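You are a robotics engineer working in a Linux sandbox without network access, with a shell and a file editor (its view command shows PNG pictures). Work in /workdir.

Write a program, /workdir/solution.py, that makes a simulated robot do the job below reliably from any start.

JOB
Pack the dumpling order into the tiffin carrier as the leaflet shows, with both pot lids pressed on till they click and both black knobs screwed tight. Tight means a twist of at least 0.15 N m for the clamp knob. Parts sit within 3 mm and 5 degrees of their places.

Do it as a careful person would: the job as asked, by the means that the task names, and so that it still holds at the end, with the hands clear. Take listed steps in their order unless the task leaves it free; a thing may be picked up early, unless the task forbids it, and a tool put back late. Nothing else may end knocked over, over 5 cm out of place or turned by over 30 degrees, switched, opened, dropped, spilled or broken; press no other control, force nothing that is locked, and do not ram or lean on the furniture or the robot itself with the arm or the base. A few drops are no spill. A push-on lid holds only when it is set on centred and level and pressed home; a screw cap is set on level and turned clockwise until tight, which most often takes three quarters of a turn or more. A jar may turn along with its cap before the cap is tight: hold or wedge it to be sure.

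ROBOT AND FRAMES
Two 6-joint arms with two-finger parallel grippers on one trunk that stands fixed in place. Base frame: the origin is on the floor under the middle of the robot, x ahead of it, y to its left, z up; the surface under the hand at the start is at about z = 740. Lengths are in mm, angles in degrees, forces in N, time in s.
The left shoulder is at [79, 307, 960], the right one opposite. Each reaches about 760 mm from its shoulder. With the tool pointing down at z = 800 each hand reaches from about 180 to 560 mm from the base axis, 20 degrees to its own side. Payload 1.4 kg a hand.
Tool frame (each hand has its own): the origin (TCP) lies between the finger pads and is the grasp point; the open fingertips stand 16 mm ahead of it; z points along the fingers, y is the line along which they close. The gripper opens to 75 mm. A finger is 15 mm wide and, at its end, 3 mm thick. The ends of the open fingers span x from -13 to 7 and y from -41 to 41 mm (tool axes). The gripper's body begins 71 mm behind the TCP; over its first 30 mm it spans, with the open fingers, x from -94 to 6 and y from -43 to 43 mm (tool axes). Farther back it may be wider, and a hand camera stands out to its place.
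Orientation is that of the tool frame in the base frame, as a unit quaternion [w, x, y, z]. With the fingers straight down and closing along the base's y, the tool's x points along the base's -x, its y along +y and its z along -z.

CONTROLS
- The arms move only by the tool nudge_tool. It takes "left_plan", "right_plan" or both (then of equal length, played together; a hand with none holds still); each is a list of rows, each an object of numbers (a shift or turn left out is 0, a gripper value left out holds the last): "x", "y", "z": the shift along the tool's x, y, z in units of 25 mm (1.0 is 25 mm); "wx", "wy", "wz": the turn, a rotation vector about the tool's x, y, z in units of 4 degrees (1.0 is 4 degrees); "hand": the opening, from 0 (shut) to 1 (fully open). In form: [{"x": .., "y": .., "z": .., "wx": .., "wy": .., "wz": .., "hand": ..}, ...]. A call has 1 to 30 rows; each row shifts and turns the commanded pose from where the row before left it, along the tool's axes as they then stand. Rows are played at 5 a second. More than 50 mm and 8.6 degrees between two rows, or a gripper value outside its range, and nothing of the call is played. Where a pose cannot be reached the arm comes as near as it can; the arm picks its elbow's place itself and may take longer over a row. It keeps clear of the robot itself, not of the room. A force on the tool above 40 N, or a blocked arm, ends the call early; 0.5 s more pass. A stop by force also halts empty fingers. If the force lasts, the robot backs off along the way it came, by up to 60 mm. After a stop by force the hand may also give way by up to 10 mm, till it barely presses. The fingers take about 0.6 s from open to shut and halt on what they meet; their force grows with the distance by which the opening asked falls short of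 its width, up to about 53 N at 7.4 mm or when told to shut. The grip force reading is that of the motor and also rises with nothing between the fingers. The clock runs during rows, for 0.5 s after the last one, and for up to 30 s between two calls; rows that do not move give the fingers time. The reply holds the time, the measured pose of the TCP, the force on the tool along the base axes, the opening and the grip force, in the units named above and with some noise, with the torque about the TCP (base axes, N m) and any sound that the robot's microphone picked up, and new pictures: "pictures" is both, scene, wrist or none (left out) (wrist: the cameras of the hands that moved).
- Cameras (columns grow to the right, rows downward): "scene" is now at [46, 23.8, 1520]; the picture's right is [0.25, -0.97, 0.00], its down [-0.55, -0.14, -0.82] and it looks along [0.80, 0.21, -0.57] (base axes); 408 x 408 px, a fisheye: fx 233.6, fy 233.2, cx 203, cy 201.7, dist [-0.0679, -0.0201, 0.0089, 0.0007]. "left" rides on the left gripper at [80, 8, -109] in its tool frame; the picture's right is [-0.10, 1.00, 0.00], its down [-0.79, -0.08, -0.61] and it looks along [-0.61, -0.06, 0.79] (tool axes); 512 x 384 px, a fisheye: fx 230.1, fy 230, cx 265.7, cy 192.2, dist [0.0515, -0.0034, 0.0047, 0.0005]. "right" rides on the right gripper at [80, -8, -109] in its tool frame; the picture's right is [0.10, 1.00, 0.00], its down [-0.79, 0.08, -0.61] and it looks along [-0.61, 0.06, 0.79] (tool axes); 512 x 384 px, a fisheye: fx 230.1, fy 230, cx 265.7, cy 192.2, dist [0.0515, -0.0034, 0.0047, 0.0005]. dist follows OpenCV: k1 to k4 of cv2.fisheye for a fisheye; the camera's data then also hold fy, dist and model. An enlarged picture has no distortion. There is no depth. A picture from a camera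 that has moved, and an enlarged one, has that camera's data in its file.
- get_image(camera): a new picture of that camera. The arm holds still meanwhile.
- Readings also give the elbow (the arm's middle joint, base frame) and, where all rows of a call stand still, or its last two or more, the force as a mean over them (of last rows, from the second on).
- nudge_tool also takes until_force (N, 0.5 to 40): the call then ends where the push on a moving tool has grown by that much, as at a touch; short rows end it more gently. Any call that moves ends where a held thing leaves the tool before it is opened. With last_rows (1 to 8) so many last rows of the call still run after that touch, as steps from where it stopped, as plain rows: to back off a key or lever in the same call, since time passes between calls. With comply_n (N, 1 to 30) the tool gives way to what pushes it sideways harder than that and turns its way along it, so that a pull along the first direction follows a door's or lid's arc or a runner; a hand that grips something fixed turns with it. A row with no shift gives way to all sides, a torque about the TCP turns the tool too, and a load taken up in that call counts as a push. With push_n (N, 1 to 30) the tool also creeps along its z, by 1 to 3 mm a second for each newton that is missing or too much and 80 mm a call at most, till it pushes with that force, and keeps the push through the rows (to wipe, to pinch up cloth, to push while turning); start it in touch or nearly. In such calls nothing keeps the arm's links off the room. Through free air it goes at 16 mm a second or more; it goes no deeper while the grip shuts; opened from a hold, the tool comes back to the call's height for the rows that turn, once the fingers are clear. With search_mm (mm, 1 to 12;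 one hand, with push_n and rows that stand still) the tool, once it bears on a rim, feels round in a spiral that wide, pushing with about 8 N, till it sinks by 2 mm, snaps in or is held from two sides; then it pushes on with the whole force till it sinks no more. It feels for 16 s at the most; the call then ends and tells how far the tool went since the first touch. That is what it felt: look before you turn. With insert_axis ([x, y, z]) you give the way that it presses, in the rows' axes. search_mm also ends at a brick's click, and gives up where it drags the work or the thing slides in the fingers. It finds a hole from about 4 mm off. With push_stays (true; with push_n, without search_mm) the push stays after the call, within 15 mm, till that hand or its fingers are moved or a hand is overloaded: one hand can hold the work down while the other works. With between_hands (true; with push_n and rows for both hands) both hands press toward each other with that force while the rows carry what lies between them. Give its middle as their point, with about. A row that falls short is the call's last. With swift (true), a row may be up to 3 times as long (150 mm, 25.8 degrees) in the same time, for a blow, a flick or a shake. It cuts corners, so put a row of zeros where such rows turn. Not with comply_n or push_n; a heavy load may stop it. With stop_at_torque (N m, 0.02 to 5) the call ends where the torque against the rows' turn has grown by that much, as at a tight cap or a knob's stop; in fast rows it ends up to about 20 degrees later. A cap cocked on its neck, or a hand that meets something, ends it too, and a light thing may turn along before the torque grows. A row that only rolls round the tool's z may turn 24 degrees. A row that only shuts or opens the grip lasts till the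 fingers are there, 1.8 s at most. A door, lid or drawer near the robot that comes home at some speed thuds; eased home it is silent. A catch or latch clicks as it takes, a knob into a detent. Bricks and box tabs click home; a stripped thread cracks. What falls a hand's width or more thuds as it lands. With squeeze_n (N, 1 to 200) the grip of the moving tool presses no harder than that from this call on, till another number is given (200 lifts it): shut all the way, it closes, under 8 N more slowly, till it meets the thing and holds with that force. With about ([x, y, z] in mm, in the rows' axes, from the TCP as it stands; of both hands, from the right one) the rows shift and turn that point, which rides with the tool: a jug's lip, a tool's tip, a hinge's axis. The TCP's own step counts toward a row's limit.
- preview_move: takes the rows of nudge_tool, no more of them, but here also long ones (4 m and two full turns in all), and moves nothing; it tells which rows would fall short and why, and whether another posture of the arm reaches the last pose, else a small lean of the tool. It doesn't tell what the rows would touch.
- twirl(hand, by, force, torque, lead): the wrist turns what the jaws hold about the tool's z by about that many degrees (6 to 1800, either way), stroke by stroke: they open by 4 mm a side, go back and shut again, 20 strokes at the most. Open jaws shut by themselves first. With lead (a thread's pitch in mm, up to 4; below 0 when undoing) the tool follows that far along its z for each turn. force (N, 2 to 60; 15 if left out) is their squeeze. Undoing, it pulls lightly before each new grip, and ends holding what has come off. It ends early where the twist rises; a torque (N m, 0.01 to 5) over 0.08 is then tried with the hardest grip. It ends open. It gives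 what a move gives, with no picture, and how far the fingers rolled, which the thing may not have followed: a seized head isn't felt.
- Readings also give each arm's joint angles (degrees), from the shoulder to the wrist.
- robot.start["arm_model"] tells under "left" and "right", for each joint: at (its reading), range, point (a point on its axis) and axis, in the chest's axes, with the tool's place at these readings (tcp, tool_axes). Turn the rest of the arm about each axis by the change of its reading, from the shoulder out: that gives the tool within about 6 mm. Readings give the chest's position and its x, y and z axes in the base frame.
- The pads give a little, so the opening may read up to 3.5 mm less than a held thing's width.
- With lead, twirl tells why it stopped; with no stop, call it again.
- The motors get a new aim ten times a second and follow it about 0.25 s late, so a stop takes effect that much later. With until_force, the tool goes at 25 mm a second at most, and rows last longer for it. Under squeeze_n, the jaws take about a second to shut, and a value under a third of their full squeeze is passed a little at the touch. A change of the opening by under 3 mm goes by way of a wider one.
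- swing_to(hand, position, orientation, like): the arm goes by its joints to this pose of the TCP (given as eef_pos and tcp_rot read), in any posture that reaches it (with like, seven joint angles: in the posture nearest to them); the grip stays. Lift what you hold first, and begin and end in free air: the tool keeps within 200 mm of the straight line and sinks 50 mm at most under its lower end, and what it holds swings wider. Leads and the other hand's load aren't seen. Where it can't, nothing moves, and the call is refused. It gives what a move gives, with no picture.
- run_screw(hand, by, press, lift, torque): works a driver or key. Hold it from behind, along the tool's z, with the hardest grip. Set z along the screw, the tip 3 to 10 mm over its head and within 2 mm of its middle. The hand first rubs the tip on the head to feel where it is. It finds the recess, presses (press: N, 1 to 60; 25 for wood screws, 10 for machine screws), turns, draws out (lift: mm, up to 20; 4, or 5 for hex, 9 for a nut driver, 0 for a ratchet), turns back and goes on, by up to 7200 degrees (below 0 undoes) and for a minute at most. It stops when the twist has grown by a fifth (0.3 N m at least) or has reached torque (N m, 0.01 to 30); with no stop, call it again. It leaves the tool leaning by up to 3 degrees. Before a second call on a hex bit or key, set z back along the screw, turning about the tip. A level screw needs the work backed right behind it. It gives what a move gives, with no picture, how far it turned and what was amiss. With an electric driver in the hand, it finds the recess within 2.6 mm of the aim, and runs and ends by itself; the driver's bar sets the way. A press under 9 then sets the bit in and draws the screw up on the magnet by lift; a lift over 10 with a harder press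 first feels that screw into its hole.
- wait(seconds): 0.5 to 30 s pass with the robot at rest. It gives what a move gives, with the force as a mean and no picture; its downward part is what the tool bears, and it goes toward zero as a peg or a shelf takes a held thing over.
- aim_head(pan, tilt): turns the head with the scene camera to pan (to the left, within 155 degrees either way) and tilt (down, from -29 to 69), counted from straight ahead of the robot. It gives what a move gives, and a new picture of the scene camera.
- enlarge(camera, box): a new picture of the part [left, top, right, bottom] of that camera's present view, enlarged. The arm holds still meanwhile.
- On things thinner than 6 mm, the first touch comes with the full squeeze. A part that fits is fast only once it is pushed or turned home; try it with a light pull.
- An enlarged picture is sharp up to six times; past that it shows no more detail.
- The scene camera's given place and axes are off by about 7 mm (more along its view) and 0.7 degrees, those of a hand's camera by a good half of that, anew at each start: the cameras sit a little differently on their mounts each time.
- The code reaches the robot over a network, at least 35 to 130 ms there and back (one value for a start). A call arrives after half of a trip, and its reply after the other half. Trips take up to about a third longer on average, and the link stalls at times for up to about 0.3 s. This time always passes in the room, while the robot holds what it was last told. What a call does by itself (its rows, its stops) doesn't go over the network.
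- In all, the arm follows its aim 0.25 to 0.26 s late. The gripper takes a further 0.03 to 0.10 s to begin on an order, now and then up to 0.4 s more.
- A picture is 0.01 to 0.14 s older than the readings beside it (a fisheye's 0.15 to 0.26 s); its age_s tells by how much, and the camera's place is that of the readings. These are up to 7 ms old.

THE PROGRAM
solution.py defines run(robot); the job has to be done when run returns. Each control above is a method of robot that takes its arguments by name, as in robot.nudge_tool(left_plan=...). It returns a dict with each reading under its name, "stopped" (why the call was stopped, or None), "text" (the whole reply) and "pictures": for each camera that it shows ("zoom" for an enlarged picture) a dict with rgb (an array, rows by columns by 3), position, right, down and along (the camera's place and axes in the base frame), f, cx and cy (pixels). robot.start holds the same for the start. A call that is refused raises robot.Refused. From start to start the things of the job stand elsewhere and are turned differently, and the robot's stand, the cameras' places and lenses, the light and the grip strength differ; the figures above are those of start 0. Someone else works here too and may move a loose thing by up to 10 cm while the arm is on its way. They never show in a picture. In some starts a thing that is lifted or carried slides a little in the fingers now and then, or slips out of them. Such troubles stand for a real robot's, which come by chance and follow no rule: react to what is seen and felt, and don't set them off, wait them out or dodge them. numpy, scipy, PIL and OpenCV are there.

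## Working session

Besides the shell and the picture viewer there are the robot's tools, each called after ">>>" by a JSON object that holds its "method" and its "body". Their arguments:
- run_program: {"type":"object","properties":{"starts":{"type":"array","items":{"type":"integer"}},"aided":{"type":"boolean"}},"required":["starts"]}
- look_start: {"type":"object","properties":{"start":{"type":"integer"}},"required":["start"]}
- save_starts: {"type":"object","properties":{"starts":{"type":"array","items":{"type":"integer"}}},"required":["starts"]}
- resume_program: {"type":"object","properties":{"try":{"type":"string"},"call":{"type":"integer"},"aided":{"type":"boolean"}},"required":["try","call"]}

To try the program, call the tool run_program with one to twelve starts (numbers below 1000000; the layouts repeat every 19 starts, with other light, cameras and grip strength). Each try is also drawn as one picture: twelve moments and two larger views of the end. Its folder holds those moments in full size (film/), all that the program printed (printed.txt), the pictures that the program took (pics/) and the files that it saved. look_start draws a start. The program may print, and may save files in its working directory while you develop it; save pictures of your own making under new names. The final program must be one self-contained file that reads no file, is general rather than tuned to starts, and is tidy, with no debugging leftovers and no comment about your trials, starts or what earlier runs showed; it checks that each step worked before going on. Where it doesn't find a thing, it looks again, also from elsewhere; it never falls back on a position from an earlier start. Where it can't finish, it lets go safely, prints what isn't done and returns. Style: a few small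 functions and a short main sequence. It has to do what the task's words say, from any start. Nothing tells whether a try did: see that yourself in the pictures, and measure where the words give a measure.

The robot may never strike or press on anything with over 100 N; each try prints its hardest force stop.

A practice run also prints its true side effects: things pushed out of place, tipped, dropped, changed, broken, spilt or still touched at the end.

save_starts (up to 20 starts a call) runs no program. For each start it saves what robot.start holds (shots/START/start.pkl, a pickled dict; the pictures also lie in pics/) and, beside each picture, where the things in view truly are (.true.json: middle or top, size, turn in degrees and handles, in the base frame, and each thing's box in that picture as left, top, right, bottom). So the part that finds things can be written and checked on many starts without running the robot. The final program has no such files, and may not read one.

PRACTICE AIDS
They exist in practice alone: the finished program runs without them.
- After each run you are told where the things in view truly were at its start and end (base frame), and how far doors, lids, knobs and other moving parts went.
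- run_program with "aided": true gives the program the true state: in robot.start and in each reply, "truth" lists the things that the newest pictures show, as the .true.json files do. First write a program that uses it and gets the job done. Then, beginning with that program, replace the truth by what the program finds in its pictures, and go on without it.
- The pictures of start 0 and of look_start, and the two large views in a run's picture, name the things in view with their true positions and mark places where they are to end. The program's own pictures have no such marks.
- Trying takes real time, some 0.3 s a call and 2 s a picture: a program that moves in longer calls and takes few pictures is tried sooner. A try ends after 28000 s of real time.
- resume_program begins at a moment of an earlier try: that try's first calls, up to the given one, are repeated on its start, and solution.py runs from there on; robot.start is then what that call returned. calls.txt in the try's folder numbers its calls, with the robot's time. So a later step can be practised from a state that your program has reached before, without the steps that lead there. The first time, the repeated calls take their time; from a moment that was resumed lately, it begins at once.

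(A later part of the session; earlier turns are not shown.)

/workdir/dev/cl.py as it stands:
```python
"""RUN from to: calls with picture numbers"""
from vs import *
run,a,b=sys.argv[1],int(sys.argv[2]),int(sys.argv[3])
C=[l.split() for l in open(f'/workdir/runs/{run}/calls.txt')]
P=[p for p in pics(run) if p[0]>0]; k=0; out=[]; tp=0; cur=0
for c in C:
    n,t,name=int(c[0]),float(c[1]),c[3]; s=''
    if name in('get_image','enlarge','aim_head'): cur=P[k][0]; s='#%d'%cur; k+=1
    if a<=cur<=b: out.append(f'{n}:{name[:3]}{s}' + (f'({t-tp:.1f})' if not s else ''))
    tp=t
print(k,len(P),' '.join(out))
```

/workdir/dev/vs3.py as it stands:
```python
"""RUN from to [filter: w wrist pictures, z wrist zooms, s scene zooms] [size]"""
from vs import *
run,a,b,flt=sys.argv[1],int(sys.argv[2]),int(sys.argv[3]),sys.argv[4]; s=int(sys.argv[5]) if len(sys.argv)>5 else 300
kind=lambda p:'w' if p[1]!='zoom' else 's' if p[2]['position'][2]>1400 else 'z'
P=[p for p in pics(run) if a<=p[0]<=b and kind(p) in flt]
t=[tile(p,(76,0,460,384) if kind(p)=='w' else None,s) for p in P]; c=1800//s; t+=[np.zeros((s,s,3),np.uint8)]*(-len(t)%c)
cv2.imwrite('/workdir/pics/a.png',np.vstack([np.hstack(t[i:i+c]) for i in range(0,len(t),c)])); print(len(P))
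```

```bash
cd /workdir/dev; export OMP_NUM_THREADS=1 OPENBLAS_NUM_THREADS=1; python3 cl.py 049_start143 0 900; 
```

```text
307 307 1:aim#1 2:nud(3.8) 3:enl#3 4:enl#4 5:enl#5 6:enl#6 7:enl#7 8:enl#8 9:enl#9 10:enl#10 11:enl#11 12:enl#12 13:get#13 14:enl#15 15:nud(3.6) 16:get#17 17:nud(3.5) 18:get#20 19:nud(5.3) 20:get#23 21:nud(5.6) 22:get#26 23:enl#27 24:nud(3.2) 25:get#29 26:nud(3.7) 27:get#32 28:nud(5.4) 29:get#35 30:nud(5.2) 31:swi(1.1) 32:nud(6.0) 33:get#41 34:nud(2.0) 35:nud(1.8) 36:get#44 37:nud(2.0) 38:nud(2.6) 39:nud(1.8) 40:get#49 41:nud(4.1) 42:get#52 43:nud(1.9) 44:nud(1.6) 45:nud(1.1) 46:nud(1.8) 47:get#58 48:nud(5.2) 49:swi(0.8) 50:nud(6.2) 51:get#64 52:nud(2.0) 53:nud(1.8) 54:nud(1.8) 55:nud(1.7) 56:get#70 57:nud(1.9) 58:nud(1.8) 59:nud(1.8) 60:nud(1.7) 61:nud(2.4) 62:nud(1.8) 63:get#79 64:nud(7.0) 65:nud(2.0) 66:get#83 67:nud(2.1) 68:nud(1.7) 69:nud(1.6) 70:nud(1.2) 71:nud(1.8) 72:get#90 73:nud(5.1) 74:swi(0.9) 75:nud(5.8) 76:get#95 77:nud(2.0) 78:nud(1.8) 79:nud(1.7) 80:get#100 81:nud(1.9) 82:nud(1.8) 83:nud(1.6) 84:nud(1.8) 85:get#106 86:nud(2.6) 87:get#108 88:nud(2.1) 89:nud(1.8) 90:nud(1.6) 91:nud(1.1) 92:nud(1.9) 93:get#115 94:nud(6.3) 95:swi(0.8) 96:nud(5.5) 97:get#120 98:nud(2.2) 99:get#122 100:nud(2.1) 101:nud(1.8) 102:nud(1.8) 103:nud(1.8) 104:nud(1.4) 105:nud(1.8) 106:get#130 107:nud(7.0) 108:get#133 109:nud(2.3) 110:nud(1.6) 111:nud(1.2) 112:nud(2.4) 113:get#138 114:nud(5.2) 115:swi(0.7) 116:nud(6.1) 117:get#143 118:nud(2.0) 119:nud(1.8) 120:nud(1.7) 121:nud(1.8) 122:get#149 123:nud(1.9) 124:nud(1.8) 125:nud(1.8) 126:nud(1.6) 127:nud(1.7) 128:get#155 129:nud(5.8) 130:get#158 131:nud(2.1) 132:nud(1.8) 133:nud(1.8) 134:nud(1.6) 135:nud(1.1) 136:nud(1.8) 137:get#165 138:nud(7.3) 139:nud(1.5) 140:get#169 141:nud(2.0) 142:get#171 143:nud(1.9) 144:nud(1.6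) 145:nud(1.8) 146:get#175 147:nud(6.9) 148:nud(1.0) 149:get#179 150:nud(1.9) 151:nud(1.8) 152:nud(1.6) 153:nud(1.2) 154:nud(1.8) 155:get#185 156:nud(6.6) 157:get#188 158:nud(2.0) 159:get#190 160:nud(1.9) 161:nud(5.5) 162:get#193 163:nud(2.0) 164:nud(1.7) 165:nud(1.8) 166:nud(1.8) 167:get#199 168:nud(2.0) 169:nud(1.7) 170:nud(1.8) 171:enl#203 172:nud(5.8) 173:nud(1.2) 174:nud(4.9) 175:nud(2.0) 176:nud(1.2) 177:nud(1.2) 178:nud(1.9) 179:get#212 180:nud(2.7) 181:get#214 182:nud(5.4) 183:nud(5.6) 184:get#218 185:nud(2.1) 186:get#220 187:nud(1.9) 188:nud(1.8) 189:nud(1.2) 190:nud(1.8) 191:get#225 192:nud(8.1) 193:nud(1.8) 194:get#229 195:nud(2.5) 196:nud(1.8) 197:get#232 198:enl#233 199:enl#234 200:enl#235 201:nud(2.5) 202:nud(1.8) 203:get#238 204:enl#239 205:enl#240 206:enl#241 207:nud(2.4) 208:get#243 209:enl#244 210:enl#245 211:enl#246 212:nud(2.9) 213:get#248 214:nud(3.3) 215:get#250 216:nud(2.0) 217:get#253 218:nud(1.8) 219:nud(1.1) 220:nud(2.6) 221:get#257 222:enl#258 223:enl#259 224:nud(7.3) 225:swi(0.8) 226:nud(5.2) 227:get#263 228:nud(2.0) 229:get#266 230:nud(2.0) 231:nud(1.8) 232:nud(2.4) 233:nud(1.7) 234:get#271 235:nud(6.9) 236:get#273 237:nud(2.7) 238:nud(1.8) 239:nud(1.7) 240:get#278 241:nud(2.1) 242:get#280 243:nud(1.8) 244:nud(1.2) 245:nud(2.2) 246:nud(3.7) 247:get#285 248:enl#286 249:enl#287 250:nud(5.2) 251:get#289 252:nud(2.0) 253:nud(1.7) 254:nud(1.8) 255:get#293 256:nud(2.0) 257:nud(2.6) 258:nud(1.7) 259:get#298 260:nud(5.8) 261:get#300 262:nud(2.9) 263:nud(1.8) 264:nud(1.8) 265:nud(1.7) 266:get#305 267:nud(2.0) 268:nud(1.8) 269:nud(1.8) 270:nud(1.8) 271:get#311 272:nud(1.8) 273:nud(1.2) 274:nud(2.0) 275:nud(2.4) 276:get#316 277:enl#317 278:enl#318 279:nud(3.4) 280:get#320 281:nud(2.3) 282:get#322 283:nud(2.0) 284:nud(1.8) 285:nud(1.7) 286:nud(1.8) 287:nud(2.4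) 288:nud(2.7) 289:nud(0.9) 290:nud(2.5) 291:nud(2.4) 292:get#333 293:enl#334 294:enl#335 295:nud(3.2) 296:get#337 297:nud(2.2) 298:nud(1.8) 299:get#340 300:nud(1.9) 301:nud(1.8) 302:nud(2.2) 303:nud(1.1) 304:nud(2.0) 305:nud(2.0) 306:nud(1.2) 307:nud(2.6) 308:nud(2.4) 309:get#351 310:enl#352 311:enl#353 312:nud(2.9) 313:get#355 314:nud(2.8) 315:get#357 316:nud(2.0) 317:nud(1.8) 318:nud(2.2) 319:nud(1.1) 320:nud(2.5) 321:nud(1.8) 322:nud(1.8) 323:nud(1.7) 324:nud(1.8) 325:nud(5.8) 326:nud(2.6) 327:nud(2.3) 328:get#371 329:enl#372 330:enl#373 331:nud(3.5) 332:get#375 333:nud(2.5) 334:get#377 335:nud(2.0) 336:nud(1.7) 337:nud(1.8) 338:nud(2.4) 339:nud(1.2) 340:nud(2.4) 341:nud(2.3) 342:nud(1.2) 343:nud(2.6) 344:nud(2.4) 345:get#389 346:enl#390 347:enl#391 348:nud(7.1) 349:swi(0.8) 350:nud(5.0) 351:get#395 352:nud(1.9) 353:nud(1.8) 354:get#398 355:nud(1.9) 356:nud(2.4) 357:nud(1.8) 358:get#402 359:nud(7.1) 360:nud(0.7) 361:get#405 362:nud(2.2) 363:nud(1.8) 364:get#409 365:nud(1.9) 366:nud(1.8) 367:nud(1.8) 368:nud(1.7) 369:get#414 370:nud(1.9) 371:nud(1.8) 372:nud(1.8) 373:nud(1.7) 374:get#419 375:nud(1.9) 376:nud(1.8) 377:nud(1.8) 378:nud(1.8) 379:get#424 380:nud(2.0) 381:nud(1.5) 382:nud(5.8) 383:nud(1.8) 384:nud(1.1) 385:nud(1.0) 386:nud(1.8) 387:nud(3.6) 388:get#434 389:enl#435 390:enl#436 391:nud(6.9) 392:swi(0.8) 393:nud(5.4) 394:get#440 395:nud(2.1) 396:get#442 397:nud(1.9) 398:nud(1.8) 399:nud(1.8) 400:nud(1.2) 401:nud(1.7) 402:get#448 403:nud(5.7) 404:get#451 405:nud(2.0) 406:nud(1.8) 407:nud(1.8) 408:nud(1.7) 409:get#456 410:enl#457 411:enl#458 412:enl#459 413:nud(2.3) 414:nud(1.7) 415:get#462 416:enl#463 417:enl#464 418:enl#465 419:nud(2.1) 420:nud(1.8) 421:nud(1.7) 422:get#469 423:enl#470 424:enl#471 425:enl#472 426:nud(2.7) 427:nud(6.0) 428:nud(1.6) 429:get#476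 430:enl#477 431:enl#478 432:enl#479 433:nud(3.2) 434:get#481 435:nud(2.4) 436:get#483 437:nud(1.8) 438:nud(1.1) 439:nud(2.2) 440:get#488 441:enl#489 442:enl#490 443:nud(5.7) 444:swi(0.8) 445:nud(5.4) 446:get#494 447:nud(1.9) 448:nud(1.7) 449:get#497 450:nud(1.9) 451:nud(2.4) 452:nud(1.8) 453:get#501 454:nud(6.0) 455:get#503 456:nud(2.5) 457:nud(1.8) 458:nud(1.7) 459:get#507 460:nud(1.7) 461:nud(5.8) 462:nud(1.2) 463:nud(0.9) 464:nud(1.2) 465:nud(1.0) 466:nud(1.2) 467:nud(1.8) 468:nud(4.0) 469:get#518 470:enl#519 471:enl#520 472:enl#521 473:enl#522 474:nud(1.6) 475:nud(5.8) 476:swi(0.8) 477:swi(0.8) 478:enl#527 479:enl#528 480:enl#529 481:enl#530 482:enl#531 483:enl#532 484:enl#533 485:enl#534 486:enl#535 487:enl#536 488:swi(7.4) 489:nud(4.6) 490:get#539 491:swi(1.2) 492:nud(1.1) 493:nud(2.0) 494:nud(4.4) 495:swi(0.8) 496:enl#546 497:enl#547 498:enl#548 499:enl#549 500:enl#550 501:enl#551 502:enl#552 503:enl#553 504:enl#554 505:enl#555 506:nud(6.3) 507:get#557 508:swi(1.1) 509:nud(1.0) 510:nud(4.6) 511:swi(0.8) 512:enl#562 513:enl#563 514:enl#564 515:enl#565 516:enl#566 517:enl#567 518:enl#568 519:enl#569 520:enl#570 521:enl#571 522:nud(6.1) 523:get#573 524:swi(1.0) 525:nud(1.5) 526:nud(4.6) 527:swi(0.8) 528:enl#578 529:enl#579 530:enl#580 531:enl#581 532:enl#582 533:enl#583 534:enl#584 535:enl#585 536:enl#586 537:enl#587 538:nud(6.2) 539:get#589 540:swi(1.2) 541:nud(1.1) 542:nud(4.6) 543:swi(0.8) 544:enl#595 545:enl#596 546:enl#597 547:enl#598 548:enl#599 549:enl#600 550:enl#601 551:enl#602 552:enl#603 553:enl#604 554:nud(6.3) 555:get#606 556:swi(1.0) 557:nud(1.2) 558:nud(4.6) 559:swi(0.8) 560:enl#611 561:enl#612 562:enl#613 563:enl#614 564:enl#615 565:enl#616 566:enl#617 567:enl#618 568:enl#619 569:enl#620 570:nud(6.2) 571:get#622 572:swi(1.0) 573:nud(1.1) 574:nud(4.6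) 575:swi(0.8) 576:enl#627 577:enl#628 578:enl#629 579:enl#630 580:enl#631 581:enl#632 582:enl#633 583:enl#634 584:enl#635 585:enl#636 586:nud(6.2) 587:get#638 588:swi(1.1) 589:nud(1.2) 590:nud(4.6) 591:swi(0.8) 592:enl#643 593:enl#644 594:enl#645 595:enl#646 596:enl#647 597:enl#648 598:enl#649 599:enl#650 600:enl#651 601:enl#652 602:nud(6.3) 603:get#655 604:swi(1.1) 605:nud(1.2) 606:nud(4.5) 607:swi(0.8) 608:enl#660 609:enl#661 610:enl#662 611:enl#663 612:enl#664 613:enl#665 614:enl#666 615:enl#667 616:enl#668 617:enl#669 618:nud(6.4) 619:get#671 620:swi(1.0) 621:nud(1.0) 622:nud(4.6) 623:swi(0.8) 624:enl#676 625:enl#677 626:enl#678 627:enl#679 628:enl#680 629:enl#681 630:enl#682 631:enl#683 632:enl#684 633:enl#685 634:nud(6.2) 635:get#687 636:swi(1.2) 637:nud(1.1) 638:nud(2.0) 639:nud(4.4) 640:swi(0.8) 641:enl#693 642:enl#694 643:enl#695 644:enl#696 645:enl#697 646:enl#698 647:enl#699 648:enl#700 649:enl#701 650:enl#702 651:nud(6.1) 652:get#704 653:swi(1.0) 654:nud(1.1) 655:nud(4.6) 656:swi(0.8) 657:enl#710 658:enl#711 659:enl#712 660:enl#713 661:enl#714 662:enl#715 663:enl#716 664:enl#717 665:enl#718 666:enl#719 667:nud(6.4) 668:get#721 669:swi(1.0) 670:nud(1.2) 671:nud(4.5) 672:swi(0.8) 673:enl#726 674:enl#727 675:enl#728 676:enl#729 677:enl#730 678:enl#731 679:enl#732 680:enl#733 681:enl#734 682:enl#735 683:nud(6.3) 684:get#737 685:swi(1.0) 686:nud(1.2) 687:nud(4.6) 688:swi(0.8)
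```

View /workdir/runs/049_start143/film.png

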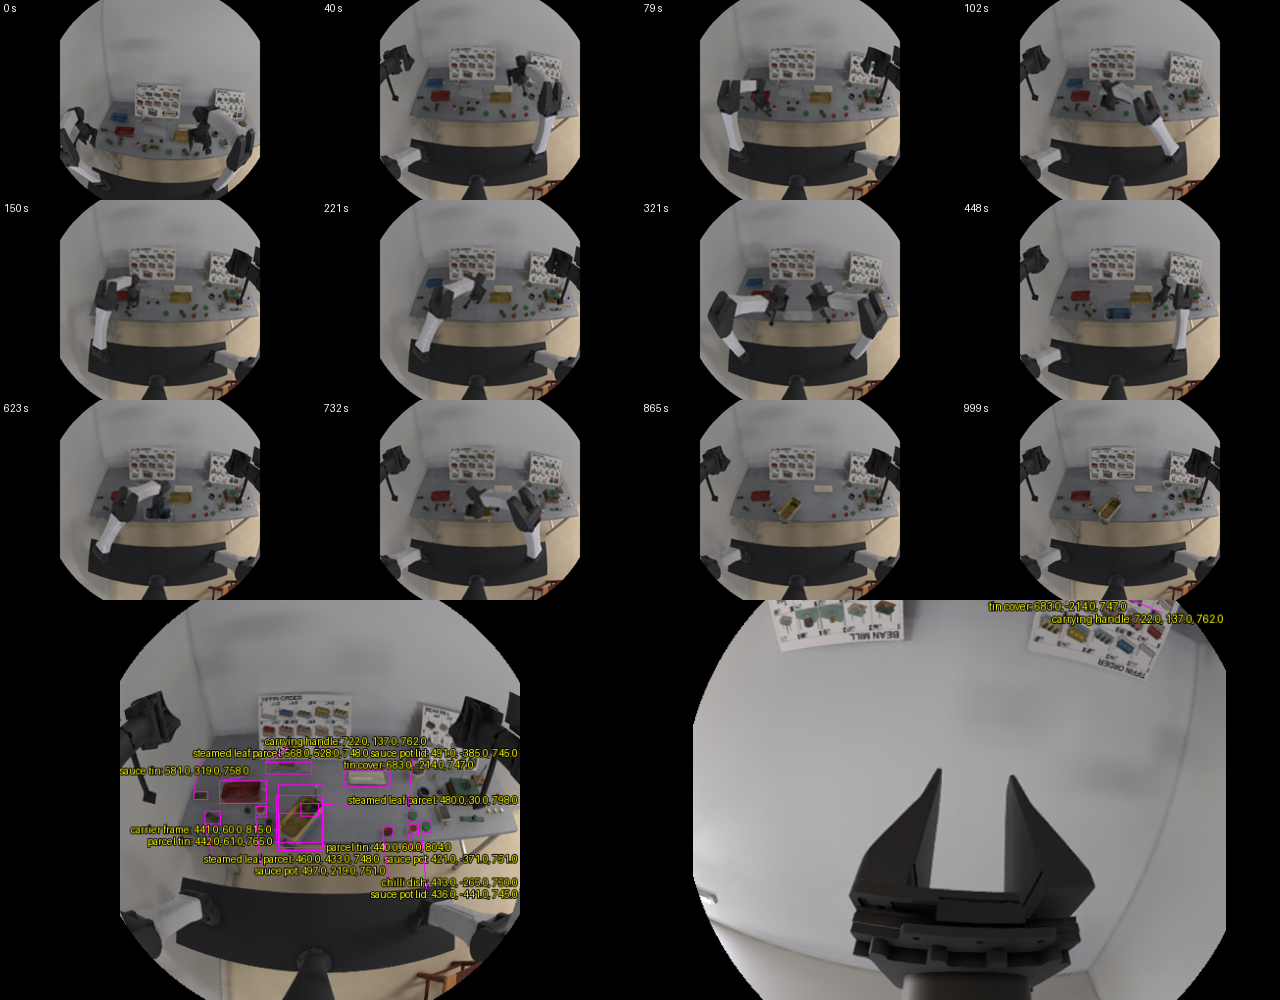

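```bash
cd /workdir/dev; cat src/h_moves.py src/i_main.py
```

```text
cat: src/h_moves.py: No such file or directory
cat: src/i_main.py: No such file or directory
```

```bash
cd /workdir/dev; export OMP_NUM_THREADS=1 OPENBLAS_NUM_THREADS=1; python3 vs3.py 049_start143 440 545 wzs 300; ls src
```

```text
46ls: cannot access 'src': No such file or directory
```

View /workdir/pics/a.png

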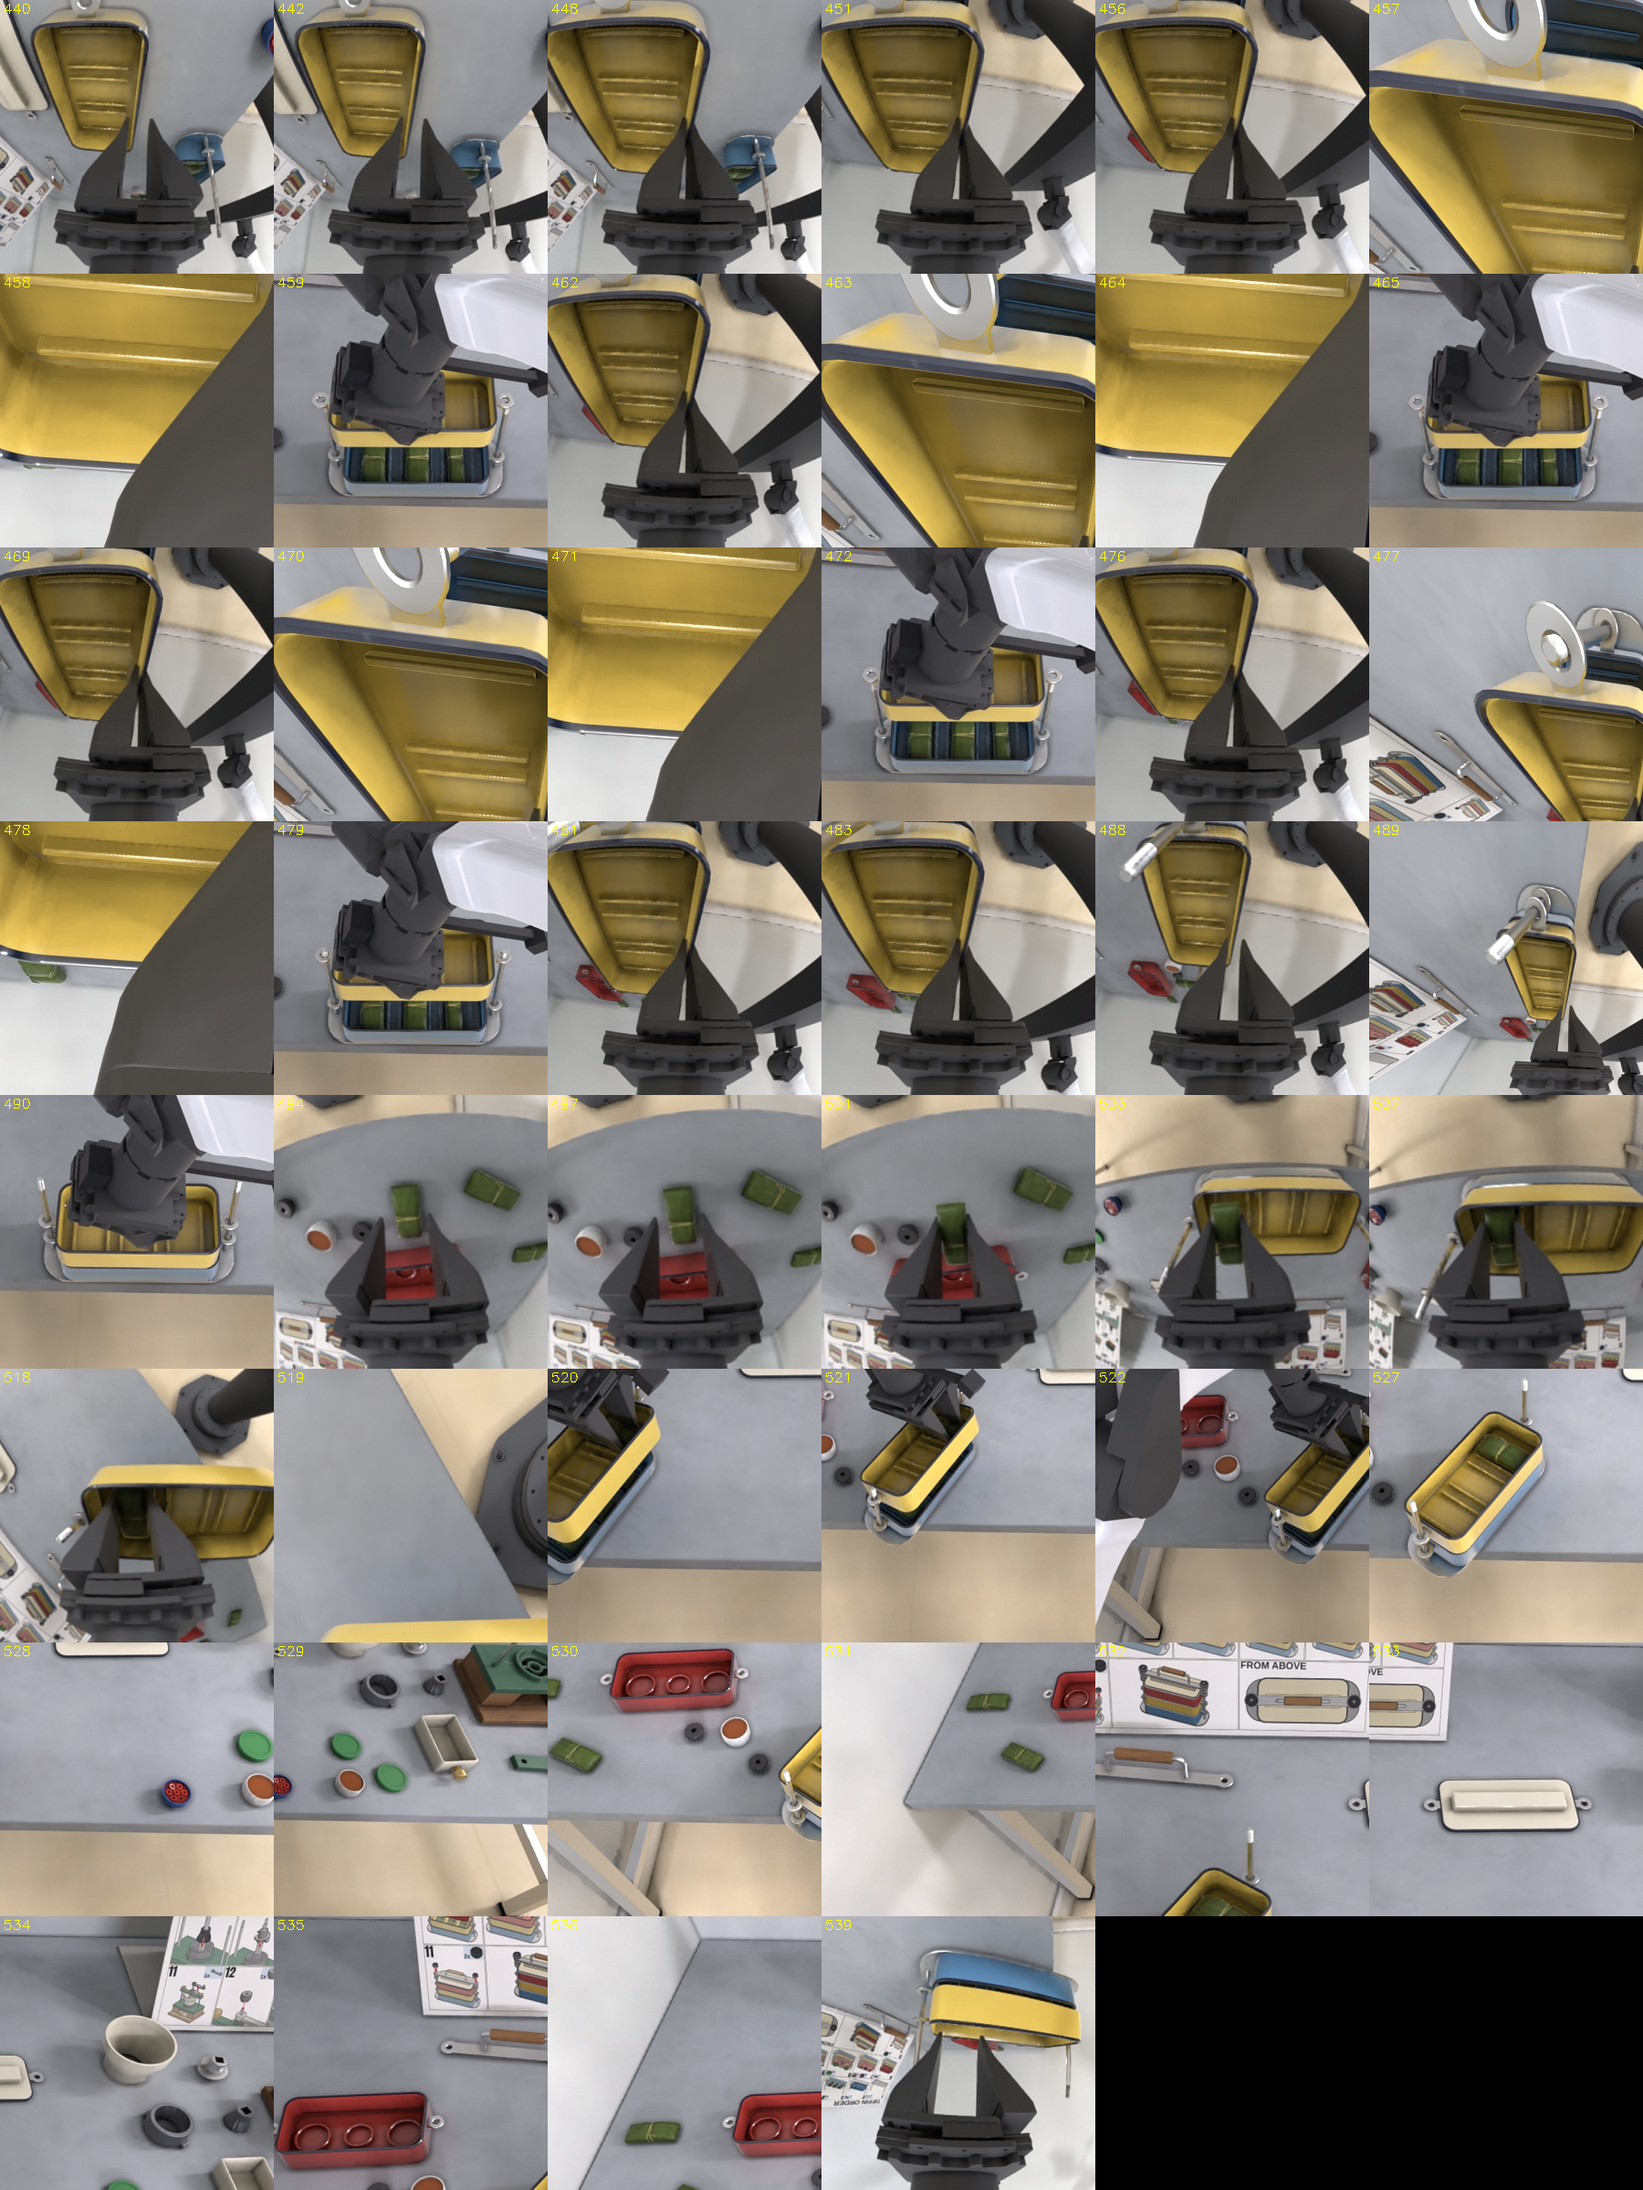

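```bash
cd /workdir/dev; cat src/h*
```

```text
cat: 'src/h*': No such file or directory
```

```bash
cd /workdir/dev; cat src/i*
```

```text
cat: 'src/i*': No such file or directory
```

```bash
cd /workdir; ls . dev | head -150; cat dev/build.py; sed -n 455,476p runs/049_start143/calls.txt
```

```text
.:
dev
pics
runs
shots
solution.py
src
src_bak1
src_bak10
src_bak11
src_bak2
src_bak3
src_bak4
src_bak5
src_bak6
src_bak7
src_bak8
src_bak9
start0

dev:
__pycache__
armerrs.pkl
b1.py
ba.py
ba2.py
base.py
build.py
built.py
c1.py
c2.npy
c2.py
cl.py
cm.py
cmp.py
d1.py
d2.py
dims.json
e1.py
ed.py
errs.pkl
exp.py
exp_full.py
exp_push.py
f1.py
f2.py
f3.py
f4.py
f5.py
f6.py
f7.py
f8.py
fing.py
g1.py
h1.py
j1.py
j2.py
j3.py
j4.py
j5.py
js.py
k1.py
k10.py
k2.py
k3.py
k4.py
k5.py
k6.py
k7.py
k8.py
k9.py
kin0.py
lg.py
lint.py
load.py
m2.py
maps.py
mock.py
p1.out
p1.py
p2.py
p3.py
pure_v1.py
pure_v2.py
pure_v3.py
q1.py
q2.py
q3.py
r1.py
rec.py
rect.py
s1.npy
s1.out
s1.py
s2.out
s2.py
s3.pkl
s3.py
s4.py
s5.py
s6.py
s7.py
s8.py
s9.py
stub.py
t1.py
t10.py
t2.py
t3.py
t4.py
t5.py
t6.py
t7.py
t8.py
t9.py
u1.py
u2.py
u3.py
u4.py
u5.py
u6.py
u7.py
u8.py
u9.py
v1.py
v2.py
view.py
vs.py
vs2.py
vs3.py
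worlds.pkl
xp.py
import glob
s='\n\n'.join(open(f).read().strip('\n')+'\n' for f in sorted(glob.glob('/workdir/src/*.py')))
open('/workdir/dev/built.py','w').write(s); print(len(s.split('\n')),'lines; longest',max(map(len,s.split('\n'))))
455 762.5 s get_image
456 765.0 s nudge_tool
457 766.8 s nudge_tool
458 768.5 s nudge_tool
459 768.6 s get_image
460 770.3 s nudge_tool
461 776.1 s nudge_tool
462 777.3 s nudge_tool
463 778.2 s nudge_tool
464 779.4 s nudge_tool
465 780.4 s nudge_tool
466 781.6 s nudge_tool
467 783.4 s nudge_tool
468 787.4 s nudge_tool
469 787.5 s get_image
470 787.5 s enlarge
471 787.6 s enlarge
472 788.2 s enlarge
473 790.6 s enlarge
474 792.2 s nudge_tool
475 798.0 s nudge_tool
476 798.8 s swing_to
```

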